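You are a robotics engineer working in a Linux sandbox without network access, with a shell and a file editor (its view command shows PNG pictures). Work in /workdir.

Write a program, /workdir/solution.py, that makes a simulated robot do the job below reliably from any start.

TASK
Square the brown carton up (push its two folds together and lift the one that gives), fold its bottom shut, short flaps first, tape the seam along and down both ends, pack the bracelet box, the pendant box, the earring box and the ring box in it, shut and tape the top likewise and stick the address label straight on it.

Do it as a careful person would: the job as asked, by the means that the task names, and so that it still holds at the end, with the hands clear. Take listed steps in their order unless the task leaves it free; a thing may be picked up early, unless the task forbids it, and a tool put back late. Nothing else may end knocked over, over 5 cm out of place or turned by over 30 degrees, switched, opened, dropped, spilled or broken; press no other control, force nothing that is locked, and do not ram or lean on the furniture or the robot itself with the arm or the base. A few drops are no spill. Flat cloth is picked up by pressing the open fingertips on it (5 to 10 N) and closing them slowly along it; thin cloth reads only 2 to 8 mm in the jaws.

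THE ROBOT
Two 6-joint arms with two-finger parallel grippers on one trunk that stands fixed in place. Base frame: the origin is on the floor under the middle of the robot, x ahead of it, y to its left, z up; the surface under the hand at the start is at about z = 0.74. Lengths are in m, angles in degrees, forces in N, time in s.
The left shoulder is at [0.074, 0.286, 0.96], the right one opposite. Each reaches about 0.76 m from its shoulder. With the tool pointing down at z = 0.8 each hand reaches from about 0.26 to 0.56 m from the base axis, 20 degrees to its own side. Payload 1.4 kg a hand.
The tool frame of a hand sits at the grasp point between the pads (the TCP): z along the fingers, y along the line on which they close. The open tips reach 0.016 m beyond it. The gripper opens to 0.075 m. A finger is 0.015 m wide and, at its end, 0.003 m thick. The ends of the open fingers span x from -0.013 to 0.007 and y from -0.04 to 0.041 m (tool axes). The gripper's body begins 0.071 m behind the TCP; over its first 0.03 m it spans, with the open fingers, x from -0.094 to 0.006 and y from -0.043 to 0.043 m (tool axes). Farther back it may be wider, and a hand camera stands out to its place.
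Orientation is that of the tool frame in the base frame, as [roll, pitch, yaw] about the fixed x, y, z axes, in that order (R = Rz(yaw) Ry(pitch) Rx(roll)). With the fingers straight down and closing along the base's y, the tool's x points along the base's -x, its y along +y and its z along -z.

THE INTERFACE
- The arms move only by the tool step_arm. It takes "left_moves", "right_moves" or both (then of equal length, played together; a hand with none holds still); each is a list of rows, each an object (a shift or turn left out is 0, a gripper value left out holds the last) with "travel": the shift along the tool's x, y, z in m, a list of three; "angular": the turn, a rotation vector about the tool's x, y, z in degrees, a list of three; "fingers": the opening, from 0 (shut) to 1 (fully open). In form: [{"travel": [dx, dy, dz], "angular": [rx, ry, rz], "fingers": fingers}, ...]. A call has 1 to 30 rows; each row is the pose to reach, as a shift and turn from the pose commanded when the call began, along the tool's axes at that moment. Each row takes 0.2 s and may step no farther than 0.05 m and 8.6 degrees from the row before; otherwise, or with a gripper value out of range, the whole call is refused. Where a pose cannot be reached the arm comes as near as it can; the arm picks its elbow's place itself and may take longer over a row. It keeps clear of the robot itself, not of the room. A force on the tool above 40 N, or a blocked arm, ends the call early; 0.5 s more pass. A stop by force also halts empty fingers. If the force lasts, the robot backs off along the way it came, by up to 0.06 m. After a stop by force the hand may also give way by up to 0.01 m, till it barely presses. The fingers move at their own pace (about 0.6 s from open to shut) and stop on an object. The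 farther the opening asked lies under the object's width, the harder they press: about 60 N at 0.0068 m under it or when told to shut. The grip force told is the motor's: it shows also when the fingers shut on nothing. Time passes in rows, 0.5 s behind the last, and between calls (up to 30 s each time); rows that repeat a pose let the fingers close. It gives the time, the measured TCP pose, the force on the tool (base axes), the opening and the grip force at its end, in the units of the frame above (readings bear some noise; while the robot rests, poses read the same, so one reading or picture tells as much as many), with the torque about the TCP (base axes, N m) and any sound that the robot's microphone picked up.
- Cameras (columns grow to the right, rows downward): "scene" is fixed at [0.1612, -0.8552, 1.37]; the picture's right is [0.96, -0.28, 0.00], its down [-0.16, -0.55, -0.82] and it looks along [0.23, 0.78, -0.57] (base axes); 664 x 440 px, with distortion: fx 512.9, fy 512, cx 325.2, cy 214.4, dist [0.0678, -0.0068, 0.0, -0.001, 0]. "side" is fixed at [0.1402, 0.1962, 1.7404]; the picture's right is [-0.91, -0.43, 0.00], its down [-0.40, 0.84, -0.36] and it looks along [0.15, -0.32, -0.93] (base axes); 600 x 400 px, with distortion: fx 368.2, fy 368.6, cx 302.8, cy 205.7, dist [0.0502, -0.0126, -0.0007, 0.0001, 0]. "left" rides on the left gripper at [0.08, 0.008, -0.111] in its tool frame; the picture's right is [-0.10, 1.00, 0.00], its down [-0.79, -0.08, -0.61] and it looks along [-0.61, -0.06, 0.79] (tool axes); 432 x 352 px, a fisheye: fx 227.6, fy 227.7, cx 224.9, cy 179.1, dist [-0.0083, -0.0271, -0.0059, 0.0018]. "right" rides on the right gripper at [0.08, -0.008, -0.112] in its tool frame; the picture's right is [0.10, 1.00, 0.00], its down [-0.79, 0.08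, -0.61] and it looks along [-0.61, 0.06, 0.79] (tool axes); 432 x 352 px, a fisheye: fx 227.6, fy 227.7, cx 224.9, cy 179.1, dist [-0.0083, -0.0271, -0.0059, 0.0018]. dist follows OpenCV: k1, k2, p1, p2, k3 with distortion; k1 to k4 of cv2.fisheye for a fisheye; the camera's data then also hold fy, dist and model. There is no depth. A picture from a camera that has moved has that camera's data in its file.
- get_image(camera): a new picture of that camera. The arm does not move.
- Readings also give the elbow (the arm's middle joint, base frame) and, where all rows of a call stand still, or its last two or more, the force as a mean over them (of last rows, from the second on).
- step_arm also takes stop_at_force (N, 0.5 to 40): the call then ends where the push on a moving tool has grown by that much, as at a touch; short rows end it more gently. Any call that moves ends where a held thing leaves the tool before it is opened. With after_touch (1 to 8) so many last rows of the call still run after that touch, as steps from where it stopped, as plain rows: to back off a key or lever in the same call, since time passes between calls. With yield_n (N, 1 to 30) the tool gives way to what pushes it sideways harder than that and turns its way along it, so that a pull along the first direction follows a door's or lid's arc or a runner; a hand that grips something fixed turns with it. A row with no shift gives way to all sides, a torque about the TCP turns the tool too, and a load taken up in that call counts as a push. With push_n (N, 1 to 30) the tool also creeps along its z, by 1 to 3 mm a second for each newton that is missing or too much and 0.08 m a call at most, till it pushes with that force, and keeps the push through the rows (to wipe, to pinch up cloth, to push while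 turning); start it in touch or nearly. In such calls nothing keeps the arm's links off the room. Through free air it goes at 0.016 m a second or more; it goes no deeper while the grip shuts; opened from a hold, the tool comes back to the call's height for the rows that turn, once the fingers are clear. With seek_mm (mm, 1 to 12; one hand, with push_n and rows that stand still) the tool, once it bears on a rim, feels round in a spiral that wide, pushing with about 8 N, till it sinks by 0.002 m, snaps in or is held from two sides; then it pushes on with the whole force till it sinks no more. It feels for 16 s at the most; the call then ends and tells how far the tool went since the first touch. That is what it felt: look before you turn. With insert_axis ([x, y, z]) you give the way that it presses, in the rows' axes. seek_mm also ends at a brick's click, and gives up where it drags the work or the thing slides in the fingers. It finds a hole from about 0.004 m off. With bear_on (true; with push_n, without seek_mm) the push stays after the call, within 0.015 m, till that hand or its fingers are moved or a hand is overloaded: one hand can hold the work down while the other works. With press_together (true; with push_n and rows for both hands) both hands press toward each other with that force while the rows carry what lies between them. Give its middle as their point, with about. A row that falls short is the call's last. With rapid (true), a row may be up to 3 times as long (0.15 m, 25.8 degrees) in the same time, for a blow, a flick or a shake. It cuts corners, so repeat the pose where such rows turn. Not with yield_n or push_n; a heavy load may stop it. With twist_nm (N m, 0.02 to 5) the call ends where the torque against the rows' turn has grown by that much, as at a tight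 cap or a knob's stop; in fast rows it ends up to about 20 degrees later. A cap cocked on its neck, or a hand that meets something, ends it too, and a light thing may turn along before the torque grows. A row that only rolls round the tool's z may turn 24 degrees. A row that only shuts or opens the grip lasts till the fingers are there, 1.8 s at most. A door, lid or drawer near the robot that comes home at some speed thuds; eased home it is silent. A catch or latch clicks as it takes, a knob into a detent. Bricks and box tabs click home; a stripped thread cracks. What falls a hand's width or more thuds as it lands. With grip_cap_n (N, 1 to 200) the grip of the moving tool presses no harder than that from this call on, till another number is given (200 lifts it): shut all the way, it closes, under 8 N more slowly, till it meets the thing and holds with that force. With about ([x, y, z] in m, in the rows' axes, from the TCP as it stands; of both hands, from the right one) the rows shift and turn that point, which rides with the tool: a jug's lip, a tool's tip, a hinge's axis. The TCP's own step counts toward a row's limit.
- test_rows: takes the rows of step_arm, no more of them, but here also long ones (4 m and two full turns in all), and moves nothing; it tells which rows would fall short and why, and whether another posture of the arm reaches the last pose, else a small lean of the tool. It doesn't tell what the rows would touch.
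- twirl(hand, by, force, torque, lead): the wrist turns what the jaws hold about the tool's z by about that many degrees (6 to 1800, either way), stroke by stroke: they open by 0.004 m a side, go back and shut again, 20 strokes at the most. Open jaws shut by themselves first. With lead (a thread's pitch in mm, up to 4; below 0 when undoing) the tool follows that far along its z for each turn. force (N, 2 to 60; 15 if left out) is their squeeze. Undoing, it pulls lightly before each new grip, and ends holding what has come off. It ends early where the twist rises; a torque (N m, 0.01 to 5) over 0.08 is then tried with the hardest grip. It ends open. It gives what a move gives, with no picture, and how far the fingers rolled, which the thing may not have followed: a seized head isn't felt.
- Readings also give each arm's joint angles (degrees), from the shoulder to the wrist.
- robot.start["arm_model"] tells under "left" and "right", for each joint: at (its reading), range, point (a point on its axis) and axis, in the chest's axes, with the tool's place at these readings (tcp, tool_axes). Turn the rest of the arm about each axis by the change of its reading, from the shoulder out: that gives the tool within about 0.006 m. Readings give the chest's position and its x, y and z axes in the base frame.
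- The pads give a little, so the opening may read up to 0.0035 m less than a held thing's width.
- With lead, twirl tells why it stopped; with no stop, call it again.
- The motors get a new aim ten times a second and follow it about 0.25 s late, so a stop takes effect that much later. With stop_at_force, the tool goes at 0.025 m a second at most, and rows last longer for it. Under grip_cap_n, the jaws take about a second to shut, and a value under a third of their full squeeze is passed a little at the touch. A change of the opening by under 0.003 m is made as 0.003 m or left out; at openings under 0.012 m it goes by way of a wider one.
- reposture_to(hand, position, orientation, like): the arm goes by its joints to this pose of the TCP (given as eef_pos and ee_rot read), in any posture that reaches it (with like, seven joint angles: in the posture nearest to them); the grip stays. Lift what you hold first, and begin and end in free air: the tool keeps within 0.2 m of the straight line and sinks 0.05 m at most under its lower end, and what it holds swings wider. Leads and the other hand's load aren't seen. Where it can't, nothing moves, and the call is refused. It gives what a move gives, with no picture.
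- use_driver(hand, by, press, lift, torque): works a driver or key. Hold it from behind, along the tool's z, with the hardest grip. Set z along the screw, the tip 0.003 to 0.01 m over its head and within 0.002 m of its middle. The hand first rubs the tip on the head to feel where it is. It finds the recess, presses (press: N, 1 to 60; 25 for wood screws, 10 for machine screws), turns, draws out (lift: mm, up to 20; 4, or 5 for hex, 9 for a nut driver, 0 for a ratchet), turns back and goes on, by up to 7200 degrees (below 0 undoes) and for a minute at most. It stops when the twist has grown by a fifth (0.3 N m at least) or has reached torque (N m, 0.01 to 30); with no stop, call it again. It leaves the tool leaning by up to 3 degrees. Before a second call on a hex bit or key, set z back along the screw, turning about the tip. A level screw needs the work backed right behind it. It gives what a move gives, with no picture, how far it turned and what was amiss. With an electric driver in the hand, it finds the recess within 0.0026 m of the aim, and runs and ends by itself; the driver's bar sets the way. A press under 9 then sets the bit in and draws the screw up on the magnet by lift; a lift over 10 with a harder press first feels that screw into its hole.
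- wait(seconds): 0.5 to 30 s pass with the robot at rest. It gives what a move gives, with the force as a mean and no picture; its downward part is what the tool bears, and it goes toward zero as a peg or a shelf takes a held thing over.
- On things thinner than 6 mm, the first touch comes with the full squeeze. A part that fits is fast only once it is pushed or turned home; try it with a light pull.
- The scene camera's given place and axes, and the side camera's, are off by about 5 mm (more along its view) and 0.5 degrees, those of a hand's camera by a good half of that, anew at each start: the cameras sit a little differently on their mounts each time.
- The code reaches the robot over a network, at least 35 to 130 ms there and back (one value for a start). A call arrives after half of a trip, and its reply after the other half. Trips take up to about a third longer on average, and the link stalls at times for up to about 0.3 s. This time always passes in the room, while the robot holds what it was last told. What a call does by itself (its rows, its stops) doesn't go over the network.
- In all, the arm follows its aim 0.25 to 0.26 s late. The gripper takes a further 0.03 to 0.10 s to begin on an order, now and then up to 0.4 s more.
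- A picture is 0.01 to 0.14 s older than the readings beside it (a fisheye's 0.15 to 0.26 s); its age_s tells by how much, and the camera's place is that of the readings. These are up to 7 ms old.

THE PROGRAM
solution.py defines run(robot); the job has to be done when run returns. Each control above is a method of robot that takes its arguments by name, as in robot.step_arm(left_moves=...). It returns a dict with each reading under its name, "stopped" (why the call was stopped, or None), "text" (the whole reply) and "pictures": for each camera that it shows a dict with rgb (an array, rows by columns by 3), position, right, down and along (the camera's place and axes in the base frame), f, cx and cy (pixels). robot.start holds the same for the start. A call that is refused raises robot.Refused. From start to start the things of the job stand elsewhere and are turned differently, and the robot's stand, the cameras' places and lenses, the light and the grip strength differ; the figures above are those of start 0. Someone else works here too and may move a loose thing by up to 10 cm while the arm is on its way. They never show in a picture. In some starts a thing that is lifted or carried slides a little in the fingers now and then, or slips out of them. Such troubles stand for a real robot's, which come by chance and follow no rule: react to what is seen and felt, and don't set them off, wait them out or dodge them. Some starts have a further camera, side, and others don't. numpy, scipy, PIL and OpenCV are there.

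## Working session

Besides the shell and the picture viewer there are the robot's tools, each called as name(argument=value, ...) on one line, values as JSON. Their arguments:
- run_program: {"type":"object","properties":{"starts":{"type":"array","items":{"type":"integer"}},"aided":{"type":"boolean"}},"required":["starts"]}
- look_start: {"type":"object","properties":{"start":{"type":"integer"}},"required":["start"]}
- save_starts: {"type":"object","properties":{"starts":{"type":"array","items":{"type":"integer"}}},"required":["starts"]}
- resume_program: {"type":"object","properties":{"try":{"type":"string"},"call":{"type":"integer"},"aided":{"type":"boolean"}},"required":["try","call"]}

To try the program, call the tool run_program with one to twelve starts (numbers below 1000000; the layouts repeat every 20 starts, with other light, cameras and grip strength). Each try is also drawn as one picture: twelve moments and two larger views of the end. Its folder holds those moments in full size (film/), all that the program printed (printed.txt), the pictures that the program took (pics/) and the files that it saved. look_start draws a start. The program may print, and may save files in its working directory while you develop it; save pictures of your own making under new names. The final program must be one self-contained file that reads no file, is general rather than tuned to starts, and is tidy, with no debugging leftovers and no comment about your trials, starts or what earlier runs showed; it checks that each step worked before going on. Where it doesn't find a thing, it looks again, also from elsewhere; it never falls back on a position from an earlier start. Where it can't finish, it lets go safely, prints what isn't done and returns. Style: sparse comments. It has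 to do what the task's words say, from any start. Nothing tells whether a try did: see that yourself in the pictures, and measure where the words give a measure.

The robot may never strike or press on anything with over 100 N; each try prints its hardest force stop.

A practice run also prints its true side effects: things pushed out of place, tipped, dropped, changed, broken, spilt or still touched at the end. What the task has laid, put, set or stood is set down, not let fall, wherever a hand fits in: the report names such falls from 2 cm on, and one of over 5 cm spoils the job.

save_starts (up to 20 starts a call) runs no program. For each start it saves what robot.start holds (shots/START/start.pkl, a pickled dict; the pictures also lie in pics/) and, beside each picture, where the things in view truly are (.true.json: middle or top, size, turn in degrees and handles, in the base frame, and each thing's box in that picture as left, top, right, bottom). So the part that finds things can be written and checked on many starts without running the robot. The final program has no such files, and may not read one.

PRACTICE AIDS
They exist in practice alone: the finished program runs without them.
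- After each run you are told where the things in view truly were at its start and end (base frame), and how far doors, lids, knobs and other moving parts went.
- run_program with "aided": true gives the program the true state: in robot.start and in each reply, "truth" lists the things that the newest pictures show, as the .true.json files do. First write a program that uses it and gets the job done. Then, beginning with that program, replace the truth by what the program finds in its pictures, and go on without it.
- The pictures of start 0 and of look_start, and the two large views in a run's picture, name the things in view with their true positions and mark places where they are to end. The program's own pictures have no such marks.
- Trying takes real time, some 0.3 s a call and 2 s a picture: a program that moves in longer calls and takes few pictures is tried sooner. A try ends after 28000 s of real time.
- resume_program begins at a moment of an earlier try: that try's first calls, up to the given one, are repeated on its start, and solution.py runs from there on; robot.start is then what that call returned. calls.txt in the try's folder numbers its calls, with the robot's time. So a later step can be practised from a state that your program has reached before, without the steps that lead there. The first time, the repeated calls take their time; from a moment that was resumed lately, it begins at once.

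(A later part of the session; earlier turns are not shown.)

```bash
cd /workdir; cat src/folding.py src/taping.py
```

```text
FINE = skin(hand_shape(0.003), 0.008)
NEAR, RIGHT, FAR, LEFT = range(4)


def sprung(angle):
    """Where a flap comes to rest after it was held at an angle."""
    return 0.68 * (angle - 16.5)


def hinge(S, k, angle=0.0):
    """Frame of flap k of the mouth S: x along its crease, z along the flap."""
    R = turn(Z, 90 * k)
    return S @ frame(R @ turn(X, -angle), R @ (vec(0, -0.10175, -0.004) if k % 2 else vec(0, -0.07175, 0)))


def flap(S, k, angle=0.0):
    return solid(hinge(S, k, angle) @ frame(p=(0, 0, FLAP / 2)), (LONG, WIDE)[k % 2] - 0.005, BOARD, FLAP)


def wall(S, k):
    return solid(hinge(S, k) @ frame(p=(0, 0, -0.08)), (LONG, WIDE)[k % 2], BOARD, 0.16)


def edge_grip(s, lean, side):
    return tool((s, 0, FLAP - 0.014), turn(Y, lean) @ -Z, side * turn(Y, lean) @ X)


def pinch_flap(room, plan):
    arms = room.arms
    carton, paths = room.approach('carton', plan, 0.03)
    (hand, path), = paths.items()
    arms.go(**{hand: path[1]}, speed=0.1)
    arms.grip(hand, 0)
    require(arms.holds(hand, BOARD), 'the flap was missed')
    return carton, hand, path


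def bend(room, k):
    """Takes flap k by its edge and turns it inwards; a long flap is pressed down so that it gets past the short ones."""
    arms, most = room.arms, 52 if k % 2 else 80

    def plan(carton):
        S, folds, reach = carton.mouth, carton.folds, (LONG, WIDE)[k % 2] / 2 - 0.016
        grips = np.array([edge_grip(s, lean, side) for s in np.linspace(-reach, reach, 9) for lean in range(-90, 91, 10) for side in (1, -1)
                          if (abs(lean) <= 50 if k % 2 else abs(lean) >= 50 and s * np.sign(lean) == reach)])
        angles = np.r_[folds[k], np.linspace(folds[k], most, 7), sprung(most), sprung(most)]
        poses = np.array([hinge(S, k, a) for a in angles]) @ grips[:, None]
        poses[:, 0, :3, 3] += 0.05 * Z
        poses[:, -1, :3, 3] += 0.04 * hinge(S, k, sprung(most))[:3, 2] + 0.015 * Z - 0.03 * poses[:, -1, :3, 2]
        shut = carried(poses, FINE)
        beside = [flap(S, j, folds[j]) for j in range(4) if (j - k) % 2] + [wall(S, j) for j in range(4)]
        free = np.min([gap_to(shut[:, :7], beside).min((1, 2)), gap_to(shut, [flap(S, (k + 2) % 4, folds[k - 2])]).min((1, 2)) - 0.008,
                       gap_to(carried(hinge(S, k) @ grips, hand_skin(0.03, 0.049)), [flap(S, k)]).min(-1)], axis=0)
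        return easiest(room, poses, 1.5 * free, 'fold a flap')

    carton, hand, path = pinch_flap(room, plan)
    heavy = k % 2 == 0 and min(carton.folds[1::2]) < 84
    for T, force in zip(path[2:8], (6, 18, 18, 12, 6, 6) if heavy else [6] * 6):
        arms.go(**{hand: T}, speed=0.05, spin=15, hold=7 if force == 18 else 1, push={hand: -force * Z})
    folded = close(arms.pose(hand), path[7], 0.015, 10)
    arms.go(**{hand: path[8]}, speed=0.05, spin=20, push={hand: 0 * Z})
    arms.grip(hand, 0.03)
    arms.go(**{hand: path[9]}, speed=0.1)
    require(folded, 'the flap does not fold')
    room.things['carton'] = carton.folded({k: sprung(most) - 5 * (k % 2 == 0)})


def push_plan(room, carton, hand, k, most):
    """Poses in which two fingertips, coming down outside a short flap, push it over."""
    S, start = carton.mouth, min(carton.folds[k], 70)
    styles = [(first, last, aside) for first in (5, 15, 25, 35) for last in (38, 44) for aside in (-16, -8, 0, 8, 16)]
    paths = []
    for first, last, aside in styles:
        path = []
        for angle in np.r_[start - 15, np.linspace(start, most, 8)]:
            lean = np.interp(angle, (20, 80, 110, 150), (first, last, last, 24))
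            R = hinge(S, k)[:3, :3] @ turn(Y, np.interp(angle, (20, 80), (aside, 0))) @ turn(X, lean)
            T, H = tool((0, 0, 0), R @ -Z, R @ -Y), hinge(S, k, angle)
            tips, touch = at(T, [(-0.006, 0, 0.016), (0.007, 0, 0.016)]), np.interp(angle, (25, 90), (0.056, 0.045))
            path.append(shifted(T, at(H, (0, -BOARD / 2, touch)) - tips[(tips @ H[:3, 1]).argmax()]))
        paths.append([shifted(path[0], 0.05 * Z)] + path)
    gaps = room.ease(hand, np.array(paths), 0.04, room.solids('carton') + [flap(S, NEAR), flap(S, FAR)]).min(1)
    return choose(paths, np.minimum(gaps, 0.012), 'push the flaps in', [abs(aside) / 4000 - first / 20000 for first, _, aside in styles])


def fold_pair(room):
    """Pushes both short flaps far in at once, so that the carton stays between the hands and the flaps stay down."""
    arms, empty = room.arms, room.things['carton'].height == HIGH
    most = 162 if empty else 156
    carton, paths = room.approach('carton', lambda c: {h: push_plan(room, c, h, k, most) for h, k in zip(HANDS, (LEFT, RIGHT))}, 0.04)
    arms.go(**{h: p[1] for h, p in paths.items()}, speed=0.1, hold=1)
    arms.correct(*HANDS)
    for i in range(3, 10):
        arms.go(**{h: p[i] for h, p in paths.items()}, speed=0.04, hold=1)
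    arms.wait(15)
    folded = all(arms.pose(h)[2, 3] < p[7][2, 3] for h, p in paths.items())
    arms.go(**{h: p[8] for h, p in paths.items()}, speed=0.05)
    arms.go(**{h: [p[7], p[6], p[5], shifted(p[5], 0.05 * Z)] for h, p in paths.items()}, speed=0.08)
    room.things['carton'] = carton.folded(dict.fromkeys((LEFT, RIGHT), 88 if empty else 78))
    require(folded, 'the short flaps do not go in')


def slide(room, station):
    """Takes a long flap by its edge and slides the standing carton to a station."""
    arms = room.arms

    def plan(carton):
        S, folds, goal = carton.mouth, carton.folds, carton.moved(station).mouth
        grips = np.array([edge_grip(s, lean, side) for s in np.linspace(-0.08, 0.08, 5) for lean in range(-70, 71, 10) for side in (1, -1)])
        poses, free = [], []
        for k in (NEAR, FAR):
            card = [flap(S, j, folds[j]) for j in range(4) if j != k] + [wall(S, j) for j in range(4)]
            held = hinge(S, k, folds[k]) @ grips
            free.append(np.minimum(gap_to(carried(held, hand_skin(0.03, 0.049)), [flap(S, k, folds[k])]).min(-1),
                                   gap_to(carried(held, hand_skin(0.03)), card).min(-1)))
            poses.append(np.array([hinge(blend(S, goal, s), k, folds[k]) @ frame(p=Z * 0.05 * (i in (0, 6)))
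                                   for i, s in enumerate((0, 0, 0.25, 0.5, 0.75, 1, 1))]) @ grips[:, None])
        poses, free = np.concatenate(poses), np.concatenate(free)
        poses[:, (0, -1), :3, 3] += 0.025 * Z - 0.02 * poses[:, (0, -1), :3, 2]
        return easiest(room, poses, 2 * free * (free > 0.003), 'slide the carton')

    for _ in range(3):
        if close(room.things['carton'].T, station, 0.016, 7):
            return
        carton, hand, path = pinch_flap(room, plan)
        arms.go(**{hand: path[2:-1]}, speed=0.06, spin=20, hold=1)
        room.things['carton'] = carton.moved(station)
        arms.grip(hand, 0.03)
        arms.go(**{hand: path[-1]}, speed=0.1, hold=1)
        room.see('carton', hand)
    require(close(room.things['carton'].T, station, 0.025, 10), 'the carton does not slide to its place')
ROLLER = vec(0.141, -0.05, 0.029)
HANDLE = tool((-0.05, -0.018, 0.027), turn(Y, -18) @ -Z, X)


def gun_pose(S, x, z, tilt):
    """The gun's pose, with its roller at (x, z) of the mouth S and its length tilted from the way it goes."""
    R = turn(Y, tilt) @ np.column_stack([-X, -Z, -Y])
    return S @ frame(R, vec(x, 0, z) - R @ ROLLER)


def stroke_poses(S):
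    return np.array([gun_pose(S, *p) for p in ((0.135, -0.055, -65), (0.06, 0.014, -85), (0, 0.014, -102), (-0.05, 0.014, -118),
                                               (-0.09, 0.014, -132), (-0.116, -0.056, -140), (-0.17, -0.05, -115))])


def gun_room(room, poses):
    """Room for the right hand on its way down to the gun's handle, for poses of any leading shape."""
    poses = np.repeat(poses[..., None, :, :], 2, -3)
    poses[..., 0, :3, 3] -= 0.09 * poses[..., 0, :3, 2]
    return room.ease('right', poses, 0.06, room.solids('tape gun')).min(-1)


def take_gun(room, grip=HANDLE, lift=0.12):
    """Picks the gun up by its handle; the jaws turn it a little where the wrist cannot roll far enough."""

    def plan(gun):
        angles = np.arange(-16, 17, 4)
        poses = np.array([gun.T @ frame(turn(Z, a) @ grip[:3, :3], grip[:3, 3]) for a in angles])
        pose = choose(poses, np.minimum(gun_room(room, poses), 0.008), 'take the tape gun', np.abs(angles) / 5000)
        return dict(right=[shifted(pose, -back * pose[:3, 2]) for back in (0.09, 0.02, 0)])

    arms = room.arms
    gun, paths = room.approach('tape gun', plan, 0.06)
    _, near, pose = paths['right']
    arms.go(right=near, speed=0.1, hold=1)
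    arms.settle('right')
    arms.go(right=pose, speed=0.04, hold=1)
    arms.grip('right', 0)
    require(arms.holds('right', 0.022), 'the tape gun was missed')
    room.attach('right', gun, grip)
    room.stations['tape gun'] = pose @ inv(grip)
    room.stations.setdefault('home', gun.T)
    arms.load['right'] = 6.5, at(inv(grip), (0.03, 0, 0.029))
    arms.go(right=shifted(pose, lift * Z), speed=0.08, hold=1)


def return_gun(room):
    arms, pose = room.arms, room.stations['tape gun'] @ room.held['right'][1]
    if arms.told('right')[2, 3] > pose[2, 3] + 0.03:
        room.travel('right', shifted(pose, 0.1 * Z), rate=25)
    arms.go(right=shifted(pose, 0.018 * Z), speed=0.07, spin=20, hold=1)
    arms.settle('right')
    arms.go(right=pose, speed=0.03, hold=1)
    room.detach('right')
    arms.press(right=0)
    arms.grip('right', 0.06)
    arms.go(right=shifted(pose, -0.09 * pose[:3, 2]), speed=0.1, hold=1)


def move_gun(room, goal):
    """Carries the gun low over the table, with the wrist the other way round than for taping."""
    for _ in range(3):
        gun = room.things['tape gun']
        if close(gun.T, goal, 0.02, 8):
            return
        grips = np.array([tool(HANDLE[:3, 3], turn(Y, -tilt) @ -Z, -X) for tilt in range(-10, 21, 5)])
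        gaps = np.minimum(gun_room(room, gun.T @ grips), gun_room(room, goal @ grips))
        free = gap_to(carried(grips, hand_skin(0.06, 0.02)), gun.moved(np.eye(4)).bulk()).min(-1)
        take_gun(room, choose(grips, np.minimum(gaps, free), 'move the tape gun'), 0.018)
        room.stations['tape gun'] = goal
        return_gun(room)
        room.see('tape gun', 'right')
    raise Failed('the tape gun does not come to its place')


def holster(room):
    """A place for the gun, near where it lies, that is out of the carton's way and where it is easy to take."""
    gun = room.things['tape gun']
    moves = block(np.arange(-0.06, 0.061, 0.02), np.arange(-0.24, 0.001, 0.02), range(0, 46, 5))
    places = np.array([on_table(*(vec(*gun.T[:2, 3], yaw_of(gun.T)) + m)) for m in moves])
    pts = carried(places, skin(gun.extent()))
    gaps = np.min([gun_room(room, places @ HANDLE), room.inside(carried(places, np.vstack(gun.extent()[1:]))).min(-1), np.full(len(moves), 0.02)], axis=0)
    border = min(-0.43, room.things['feeder'].T[1, 3] - 0.56)
    cost = np.linalg.norm(moves / (1, 1, 400), axis=1) / 50 + np.maximum(pts[..., 1].max(-1) - border, 0) / 10
    return places[np.argmax(gaps - cost)]


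def straddle_plan(room, S):
    """Room and poses for the left fingers on their way down astride the seam."""
    styles = ((35, -0.035), (41, -0.035), (41, -0.05), (47, -0.05))
    poses = np.array([[fingertip(S, (x, 0, z), turn(Y, -tilt) @ -Z, -X) for z in (0.095, 0.08, 0.04, 0.03, 0.02, 0.01, 0.002, 0.002)]
                      for tilt, x in styles])
    gaps = np.minimum(leeway(room.arms.solve('left', poses)[1].min(1)), 0.016) - 0.001 * np.arange(len(styles))
    return gaps.max(), poses[gaps.argmax()]


def shut_long_flaps(room):
    """Brings the left fingers down astride both half-bent flaps, and holds them shut."""
    arms = room.arms
    carton, paths = room.approach('carton', lambda c: dict(left=straddle_plan(room, c.mouth)[1]), 0.075)
    path = paths['left']
    arms.go(left=path[1], hold=1)
    arms.settle('left')
    lead = np.zeros(3)
    for T, opening, force in zip(path[2:], (0.075, 0.062, 0.055, 0.05, 0.05, 0.04), (2, 5, 9, 13, 17, 18)):
        arms.go(left=shifted(T, lead), speed=0.05, hold=1, fingers=opening, push=dict(left=-force * Z))
        lead = np.clip(lead + 0.6 * (T - arms.pose('left'))[:3, 3] * (1, 1, 0), -0.015, 0.015)
    require(arms.pose('left')[2, 3] < path[-1][2, 3] + 0.014, 'the long flaps do not shut')
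    room.things['carton'] = carton.folded(dict.fromkeys(range(4), 90))
    room.glimpse('carton', 'left')


def hold_aside(room, S):
    """Moves the left hand to press on the far flap, clear of the gun's way."""
    arms = room.arms
    turns = [turn(Z, bearing) @ turn(Y, -lean) @ turn(Z, roll)
             for bearing in range(-90, -44, 15) for lean in (50, 60, 70, 80) for roll in range(-180, 180, 30)]
    poses = np.array([[fingertip(S, (x, 0.056, z), R @ -Z, R @ -X) for z in (0.03, 0.007)] for R in turns for x in (0, 0.025)])
    right = [s for T in stroke_poses(S)[1:-1] @ HANDLE for s in room.arm('right', arms.solve('right', T)[0], 0.022)]
    gaps = room.ease('left', poses, 0.0, room.solids('carton') + right, room.things['carton'].bulk(), 0.03).min(1)
    above, pose = choose(poses, gaps, 'hold the carton')
    arms.press(left=0)
    arms.go(left=shifted(arms.told('left'), 0.05 * Z), speed=0.08)
    room.travel('left', above, 0.0)
    arms.settle('left')
    arms.go(left=pose, speed=0.04, hold=1)
    arms.press(left=20)


class Stroke:
    """Guides the gun's roller in short steps round the mouth S, making up for what it lags."""

    def __init__(self, arms, S, grip):
        self.arms, self.S, self.grip, self.lead = arms, S, grip, np.zeros(3)

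    def step(self, x, z, tilt, force, steered, speed=0.03, hold=0):
        """Force (along, up) is pressed with; steered tells in which of the two the roller's place is corrected."""
        S, aside = self.S, 0.004
        gun = shifted(gun_pose(S, x, z, tilt), S[:3, :3] @ (self.lead + aside * Y))
        T, force = gun @ self.grip, S[:3, :3] @ vec(force[0], 0, force[1])
        self.arms.go(right=T, speed=speed, spin=20, hold=hold, push=dict(right=np.r_[force, np.cross(at(gun, ROLLER) - T[:3, 3], force)]))
        miss = vec(x, aside, z) - at(inv(S) @ self.arms.pose('right') @ inv(self.grip), ROLLER)
        self.lead = np.clip(self.lead + 0.45 * miss * (steered[0], 1, steered[1]), -0.025, 0.025)

    def stuck(self):
        """How often tape was heard to come off the roll since the last call, and whether it was heard to part."""
        sounds, self.arms.heard = ' '.join(self.arms.heard), []
        return sounds.count('rip'), 'snap' in sounds

    def up_the_wall(self):
        self.step(0.135, -0.055, -65, (0, 0), (0, 0), 0.06, 2)
        self.arms.settle('right')
        self.lead[:] = 0
        self.stuck()
        self.step(0.116, -0.055, -65, (-8, 0), (0, 0), hold=3)
        for z in (-0.045, -0.035, -0.025, -0.015, -0.007):
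            self.step(0.116, z, -65, (-8, 0), (0, 0.6))
        require(self.stuck()[0], 'the tape does not take')
        for x, z, tilt in ((0.116, -0.005, -65), (0.118, 0.017, -68), (0.1, 0.019, -72), (0.088, 0.015, -75)):
            self.step(x, z, tilt, (0, 0), (z > 0, z > 0))
        self.lead[2] = 0
        for x, force in ((0.087, 5), (0.085, 12), (0.078, 12), (0.069, 12), (0.06, 12)):
            self.step(x, 0.013, -85 + 300 * (x - 0.06), (0, -force), (1, 0), 0.02, 1)

    def along_the_top(self):
        for x in np.arange(0.05, -0.091, -0.01):
            self.step(x, 0.013, np.interp(x, (-0.09, 0.06), (-132, -85)), (0, -12), (1, 0))
        for x, z in ((-0.091, 0.013), (-0.105, 0.017), (-0.121, 0.011), (-0.121, -0.004), (-0.118, -0.014)):
            self.step(x, z, -135 + 200 * min(z - 0.011, 0), (0, 0), (1, x < -0.1))
        rips, parted = self.stuck()
        return rips > 5 and not parted

    def down_and_cut(self):
        self.lead[0] = 0
        self.step(-0.116, -0.015, -141, (4, 0), (0, 1), 0.02, 1)
        for z in (-0.016, -0.024, -0.032, -0.04, -0.048, -0.056):
            self.step(-0.116, z, -142, (8, 0), (0, 1), 0.02, 1)
        rips, parted = self.stuck()
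        for tilt in (-135, -128, -120, -113):
            if not parted:
                self.step(-0.118, -0.056, tilt, (8, 0), (0, 1), 0.02)
                parted = self.stuck()[1]
        for x, z in ((-0.12, -0.056), (-0.135, -0.056), (-0.15, -0.05), (-0.17, -0.03), (-0.18, 0)):
            self.step(x, z, -120, (0, 0), (0, 1))
        return rips > 0


def tape(room):
    arms = room.arms
    take_gun(room)
    room.travel('right', gun_pose(room.things['carton'].mouth, 0.16, -0.03, -68) @ HANDLE, rate=25)
    shut_long_flaps(room)
    require(arms.holds('right', 0.022), 'the tape gun has slipped')
    arms.tip['right'] = at(inv(HANDLE), ROLLER)
    stroke = Stroke(arms, room.things['carton'].mouth, HANDLE)
    stroke.up_the_wall()
    hold_aside(room, stroke.S)
    whole = stroke.along_the_top() & stroke.down_and_cut()
    arms.press(left=0)
    arms.go(left=shifted(arms.told('left'), 0.04 * Z), speed=0.08)
    room.park(['left'])
    return_gun(room)
    room.park()
    require(whole, 'the tape has not stuck all the way')
    require(min(room.see('carton').folds[::2]) > 80, 'the flaps have not stayed shut')
```

```bash
cd /workdir; cat src/job.py src/boxes.py
```

```text
def plan_stations(room):
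    """Chooses where the carton is to stand for folding, packing and taping."""
    fixed, foot = room.solids('carton', *BOXES), skin(Standing(np.eye(4), LOW).extent())
    moves = block(np.arange(-0.02, 0.081, 0.01), np.arange(-0.08, 0.121, 0.01), (0,))
    cost = np.linalg.norm(moves, axis=1) / 12
    for name, x, y, yaw in (('folding', 0.39, -0.15, -90), ('packing', 0.4, -0.15, -65), ('taping', 0.4, -0.17, -40)):
        spots = np.array([shifted(on_table(x, y, yaw), d) for d in moves])
        pts = carried(spots, foot)
        gaps = np.minimum(room.inside(pts).min(-1), gap_to(pts, fixed).min(-1) - 0.025)
        if name == 'taping':
            lying = landing(np.eye(4))
            guns = spots[:, None] @ np.concatenate([stroke_poses(frame(p=height * Z)) for height in (HIGH, LOW)])
            gaps = np.min([gaps, gap_to(carried(spots @ lying.T, skin(lying.extent())), fixed).min(-1) - 0.015,
                           leeway(room.arms.solve('right', guns @ HANDLE)[1].min(-1)),
                           gap_to(carried(guns, skin(room.things['tape gun'].extent())), room.things['feeder'].bulk()).min((1, 2))], axis=0)
            for i in np.argsort(cost - np.minimum(gaps, 0.012))[:60]:
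                gaps[i] = min(gaps[i], tipping_plan(room, spots[i], fixed)[0], straddle_plan(room, shifted(spots[i], HIGH * Z))[0]) + 1
            gaps -= 1
        room.stations[name] = choose(spots, np.minimum(gaps, 0.012) + 0.005, 'stand the carton', cost)


def station_zone(room):
    """Blocks round the places that the carton takes up at and between its stations."""
    folding, packing, taping = (room.stations[name] for name in ('folding', 'packing', 'taping'))
    stands = [folding, packing, taping, blend(folding, taping, 0.5), blend(landing(taping).T, packing @ frame(turn(Z, 180)), 0.5)]
    return [solid(T, 0.228, 0.178, 0.3) for T in stands] + landing(taping).bulk()


def back_off(room, hand):
    """Stops pressing, opens a hand that carries nothing, and draws it away from whatever it touches."""
    arms = room.arms
    arms.press(**{hand: 0})
    if hand not in room.held:
        arms.grip(hand, min(arms.width(hand) + 0.02, 0.075))
    T = arms.told(hand)
    ways = np.array([shifted(T, up * Z - back * T[:3, 2]) for up, back in ((0.07, 0), (0.05, 0.04), (0.02, 0.05), (0.03, 0), (0, 0.001))])
    gaps = room.ease(hand, ways, arms.width(hand), room.solids() + room.arm(other(hand)))
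    arms.go(**{hand: ways[np.argmax(np.where(arms.solve(hand, ways)[1] > 0, gaps, -1))]}, speed=0.06, hold=1)


def recover(room):
    """Frees the hands after a step has gone wrong, and sets down what they carry, but for the label."""
    arms = room.arms
    for hand, (thing, _) in list(room.held.items()):
        if thing.name != 'label' and arms.width(hand) < 0.012:
            room.detach(hand)
    for hand in HANDS:
        for action in (lambda: back_off(room, hand), lambda: arms.resync(hand)):
            with suppress(Failed, arms.robot.Refused):
                action()
    for hand, (thing, grip) in list(room.held.items()):
        if thing.name == 'tape gun':
            room.park(['left'])
            return_gun(room)
        elif thing.name in BOXES:
            places = free_places(room, thing, station_zone(room))[0]
            places = np.concatenate([places, places @ frame(turn(Z, 180))])
            put(room, hand, choose(places, reachable(room, hand, places @ grip, thing), f'put the {thing.name} down'))
    room.park()


def attempt(room, step, *arguments, tries=3):
    for left in reversed(range(tries)):
        try:
            return step(room, *arguments)
        except (Failed, room.arms.robot.Refused) as trouble:
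            print(f'{step.__name__}: {trouble}')
            with suppress(Failed, room.arms.robot.Refused):
                recover(room)
            if not left:
                raise Failed(trouble)


def fold_shut(room):
    attempt(room, slide, room.stations['folding'])
    for k in (RIGHT, LEFT):
        attempt(room, bend, k)
    attempt(room, fold_pair)
    attempt(room, slide, room.stations['folding'])
    for k in (FAR, NEAR):
        attempt(room, bend, k)
    attempt(room, slide, room.stations['taping'])


def prepare(room):
    attempt(room, take_stock)
    attempt(room, move_gun, holster(room))
    plan_stations(room)


def square_up(room):
    attempt(room, square)
    attempt(room, stand_up, room.stations['packing'], False)


def turn_over(room):
    attempt(room, tip_over, tries=4)
    attempt(room, stand_up, room.stations['packing'], True)


def tidy_up(room):
    attempt(room, move_gun, room.stations['home'])
    room.park()


STEPS = [('find the things', prepare), ('square the carton up', square_up),
         ('fold the bottom shut', fold_shut), ('tape the bottom', lambda room: attempt(room, tape)),
         ('turn the carton over', turn_over),
         *[(f'pack the {name}', lambda room, name=name: attempt(room, pack, name, tries=4)) for name in BOXES],
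         ('fold the top shut', fold_shut), ('tape the top', lambda room: attempt(room, tape)),
         ('stick the label on', lambda room: attempt(room, put_label)),
         ('put the tape gun back', tidy_up)]


def run(robot):
    room = Bench(Arms(robot))
    for i, (_, step) in enumerate(STEPS):
        try:
            step(room)
        except Failed as trouble:
            print(f'Stopped, as {trouble}. Not done: ' + ', '.join(name for name, _ in STEPS[i:]) + '.')
            return
    print('The carton is packed, taped and labelled.')
# Place in the carton (x, y), height of release, and how the hand holds and leans the box (tilt, shift, lean).
SLOTS = {'bracelet box': (-0.03, 0.033, 0.008, 14, -0.006, 24), 'pendant box': (-0.045, -0.017, 0.018, 11, -0.006, -11),
         'earring box': (0.048, -0.021, 0.018, 10, -0.012, -11), 'ring box': (0.062, 0.028, 0.012, 21, -0.006, 24)}


def box_grip(box, yaw, tilt, shift, lean=0):
    """Tool pose, seen from a box, with the jaws across its upper half."""
    R = turn(X, lean) @ turn(Y, -tilt)
    return fingertip(frame(turn(Z, yaw)), (shift, 0, box.size[2] - 0.014), R @ -Z, R @ X)


def box_turns(box):
    return range(0, 360, 90 if box.size[0] == box.size[1] else 180)


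def packing_grips(box):
    return np.array([box_grip(box, yaw, *SLOTS[box.name][3:5]) for yaw in box_turns(box)])


def table_poses(poses):
    """From poses at a box on the table: those well above it, just above it and at it."""
    poses = np.repeat(poses[..., None, :, :], 3, -3)
    poses[..., 0, :3, 3] += 0.05 * Z - 0.02 * poses[..., 0, :3, 2]
    poses[..., 1, :3, 3] += 0.03 * Z
    return poses


def reachable(room, hand, poses, box):
    """Room for a hand at table poses (any leading shape) round a box."""
    return room.ease(hand, table_poses(poses), 0.075, room.solids(box.name), behind=0.0).min(-1)


def at_packing(room):
    """The room as it will be when the carton stands ready for packing."""
    later = copy(room)
    if isinstance(room.things['carton'], Lying):
        later.things = {**room.things, 'carton': Standing(room.stations['packing'], LOW)}
    return later


def packing_room(room, box, places):
    return reachable(at_packing(room), 'right', places[..., None, :, :] @ packing_grips(box), box).max(-1)


def free_places(room, box, zone=()):
    """Poses for a box on the table, clear of other things and of zone, and how well the right hand could pack it from each."""
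    spots = block(np.arange(0.235, 0.67, 0.025), np.arange(-0.7, 0.28, 0.025), range(0, 180, 30))
    places = np.array([on_table(*spot) for spot in spots])
    pts = carried(places, skin(box.extent()))
    gun = [(T, half + 0.035) for T, half in room.things['tape gun'].bulk()]
    places = places[(gap_to(pts, [*room.solids(box.name), *gun, *zone]).min(-1) > 0.022) & (room.inside(pts).min(-1) > 0.015)]
    ease = packing_room(room, box, places)
    keep = (ease > 0.008) | (places[:, 0, 3] < 0.55) | (places[:, 1, 3] > 0.1)
    return places[keep], ease[keep]


def pick_options(room, hand, box):
    """Grips on a box, the pose at which each is best taken, the room that it leaves and its cost."""
    shifts = np.unique(np.clip((-0.025, 0, 0.025), *max(box.size[0] / 2 - 0.028, 0) * vec(-1, 1)))
    holds, leans = block(box_turns(box), range(-50, 51, 10), shifts), (0, -12, 12, -24, 24, -33, 33)
    grips = np.array([[box_grip(box, *hold, lean) for lean in leans] for hold in holds])
    gaps = np.minimum(reachable(room, hand, box.T @ grips, box), 0.014)
    cost = np.abs(leans) / 5000 + np.abs(holds) @ [[0], [1 / 12000], [1 / 12]]
    best = range(len(holds)), (gaps - cost).argmax(1)
    return grips[:, 0], box.T @ grips[best], gaps[best], cost[best]


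def relay_plan(room, box, places, worth=0.0):
    """The best hand, pose, grip and place (of some, with their worth) to move a box, and the room that they leave."""
    places, worth = np.concatenate([places, places @ frame(turn(Z, 180))]), np.tile(worth + np.zeros(len(places)), 2)
    options, costs = [], []
    for hand in HANDS:
        grips, picks, gaps, cost = pick_options(room, hand, box)
        for i in np.argsort(cost - gaps)[:8]:
            slack = room.arms.solve(hand, table_poses(places @ grips[i]))[1].min(-1)
            ranked = np.argsort(-worth - np.minimum(leeway(slack), 0.014))[:1 + (slack > -7).sum()]
            likely = np.r_[ranked[:15], ranked[15::1 + len(ranked) // 25]]
            least = np.minimum(reachable(room, hand, places[likely] @ grips[i], box), gaps[i])
            options += [(hand, picks[i], grips[i], place, gap) for place, gap in zip(places[likely], least)]
            costs += list(0.6 * cost[i] - worth[likely])
    return choose(options, [option[-1] for option in options], f'move the {box.name}', costs)


def halfway_plan(room, box):
    """As relay_plan, to a place between the arms, from which the other hand can carry on."""
    places = free_places(room, box)[0]
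    places = places[np.abs(places[:, 1, 3]) < 0.11]
    grips = np.array([box_grip(box, *hold) for hold in block(box_turns(box), range(-45, 46, 15), (0,))])
    both = np.min([reachable(room, hand, places[:, None] @ grips, box).max(-1) for hand in HANDS], axis=0)
    return relay_plan(room, box, places[both > 0], np.minimum(both[both > 0], 0.015) / 2)


def take(room, name, plan):
    """Picks a box up; plan gives the hand, its pose, its grip and anything more, and what it last gave is returned."""
    arms, plans = room.arms, []

    def paths(box):
        plans.append(plan(box))
        return {plans[-1][0]: table_poses(plans[-1][1])}

    box, path = room.approach(name, paths, 0.075)
    hand, _, grip = plans[-1][:3]
    above, near, pose = path[hand]
    arms.go(**{hand: near}, speed=0.08, hold=1)
    arms.settle(hand)
    arms.go(**{hand: pose}, speed=0.05, hold=1)
    arms.grip(hand, 0, most=40)
    require(arms.holds(hand, box.size[1]), f'the {name} was missed')
    room.attach(hand, box, grip)
    arms.go(**{hand: above}, speed=0.08, hold=1)
    require(arms.holds(hand, box.size[1]), f'the {name} has slipped')
    return plans[-1]


def put(room, hand, place):
    arms, (box, grip) = room.arms, room.held[hand]
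    above, near, pose = table_poses(place @ grip)
    room.travel(hand, above)
    require(arms.holds(hand, box.size[1]), f'the {box.name} has slipped')
    sunk = TABLE - at(pose @ inv(room.seen_grip(hand)), box.extent()[0])[:, 2].min()
    pose = shifted(pose, max(sunk - 0.002, 0) * Z)
    arms.go(**{hand: shifted(pose, 0.015 * Z)}, speed=0.08, hold=1)
    arms.settle(hand)
    arms.go(**{hand: pose}, speed=0.04, hold=1)
    arms.grip(hand, 0.075)
    room.detach(hand)
    arms.go(**{hand: [near, above]}, speed=0.1, hold=1)


def relay(room, name, zone=(), for_packing=False):
    """Moves a box out of zone, and if it can be, or must be, to where the right hand can pack it from."""

    def plan(box):
        places, ease = free_places(room, box, zone)
        keep = ease > 0.008 if for_packing and (ease > 0.008).any() else ease > -1
        worth = (np.clip(ease, -0.01, 0.025) - 0.025) / 12 - np.linalg.norm(places[:, :2, 3] - box.T[:2, 3], axis=1) / 300
        with suppress(Failed):
            return relay_plan(room, box, places[keep], worth[keep])
        return halfway_plan(room, box)

    hand, _, _, place, _ = take(room, name, plan)
    put(room, hand, place)
    see_box(room, name, hand)


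def moving_room(room, box, zone=()):
    with suppress(Failed):
        return relay_plan(room, box, free_places(room, box, zone)[0])[-1]
    return -1


def see_box(room, name, *hands):
    """Finds a box, on whichever face it lies."""
    a, b, c = BOXES[name]
    return room.see(name, *hands, instead=[Box(name, room.things[name].T, s) for s in ((a, b, c), (a, c, b), (b, c, a))])


def clear(room, zone):
    """Moves the boxes that lie in the way, or that could hardly be reached past the standing carton."""
    for name in [name for name in BOXES if name in room.things] * 3:
        box = room.things[name] if room.glimpse(name) else see_box(room, name)
        gap = gap_to(at(box.T, skin(box.extent(), 0.01)), zone).min()
        behind = box.T[0, 3] > 0.38 and packing_room(room, box, box.T) < 0.01
        if gap < -0.012 or (gap < 0.006 or behind and moving_room(at_packing(room), box) < 0.008) and moving_room(room, box, zone) > -1:
            relay(room, name, zone)


def stow(room):
    """Lowers the box in the right hand into the carton, leaning, so that hand and camera pass between the flaps."""
    arms, (box, grip) = room.arms, room.held['right']
    x, y, fall, tilt, shift, lean = SLOTS[box.name]
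    place = frame(turn(X, lean) @ turn(Z, 90 - 90 * np.sign(x)), (x, y, 0)) @ frame(p=-box.size[2] / 2 * Z)
    place[2, 3] += FLOOR + fall - at(place, box.extent()[0])[:, 2].min()
    pose = place @ box_grip(box, 0, tilt, shift)
    upright = tool(*(pose[:3, i] * (1, 0, 1) for i in (3, 2, 0)))
    way = [shifted(upright, 0.17 * Z), shifted(upright, 0.09 * Z), shifted(pose, 0.03 * Z), pose]
    carton, paths = room.approach('carton', lambda carton: dict(right=[carton.T @ T for T in way]), None)
    require(arms.holds('right', box.size[1]), f'the {box.name} has slipped')
    meant, held = (at(inv(carton.T) @ paths['right'][-1] @ inv(g), box.extent()[0]) for g in (grip, room.seen_grip('right')))
    slid = vec((meant - held)[:, 0].mean(), 0, max(meant[:, 2].min() - held[:, 2].min(), 0))
    require(np.abs(slid).max() < 0.016, f'the {box.name} has slid in the fingers')
    way = [shifted(T, carton.T[:3, :3] @ slid) for T in paths['right']]
    for T in way[1:3]:
        arms.go(right=T, speed=0.07, hold=1)
        arms.correct('right')
    arms.go(right=way[3], speed=0.04, hold=1)
    require(close(arms.pose('right'), way[3], 0.014, 6), f'the {box.name} does not go in')
    arms.grip('right', box.size[1] + 0.008)
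    room.detach('right')
    del room.things[box.name]
    arms.go(right=way[2], speed=0.06)
    arms.go(right=way[1::-1], speed=0.1, hold=1)


def in_carton(room, name):
    """Whether the right hand, which is over the carton, sees the named box in it."""
    spots = at(room.things['carton'].T, block(np.arange(-0.08, 0.081, 0.01), np.arange(-0.05, 0.051, 0.01), (0.035,)))
    view = room.pictures('right')[-1]
    return np.nansum(pixels(tint(view, name), view.project(spots)) > 0.4) >= 4


def pack(room, name):
    def plan(box):
        grips = packing_grips(box)
        grip = choose(grips, reachable(room, 'right', box.T @ grips, box), f'take the {name}')
        return 'right', box.T @ grip, grip

    if name in room.things:
        box = see_box(room, name)
        for _ in range(3):
            if packing_room(room, box, box.T) < 0.005:
                relay(room, name, for_packing=True)
                box = room.things[name]
        take(room, name, plan)
        stow(room)
        if not in_carton(room, name):
            room.things[name] = box
            raise Failed(f'the {name} is not in the carton')
```

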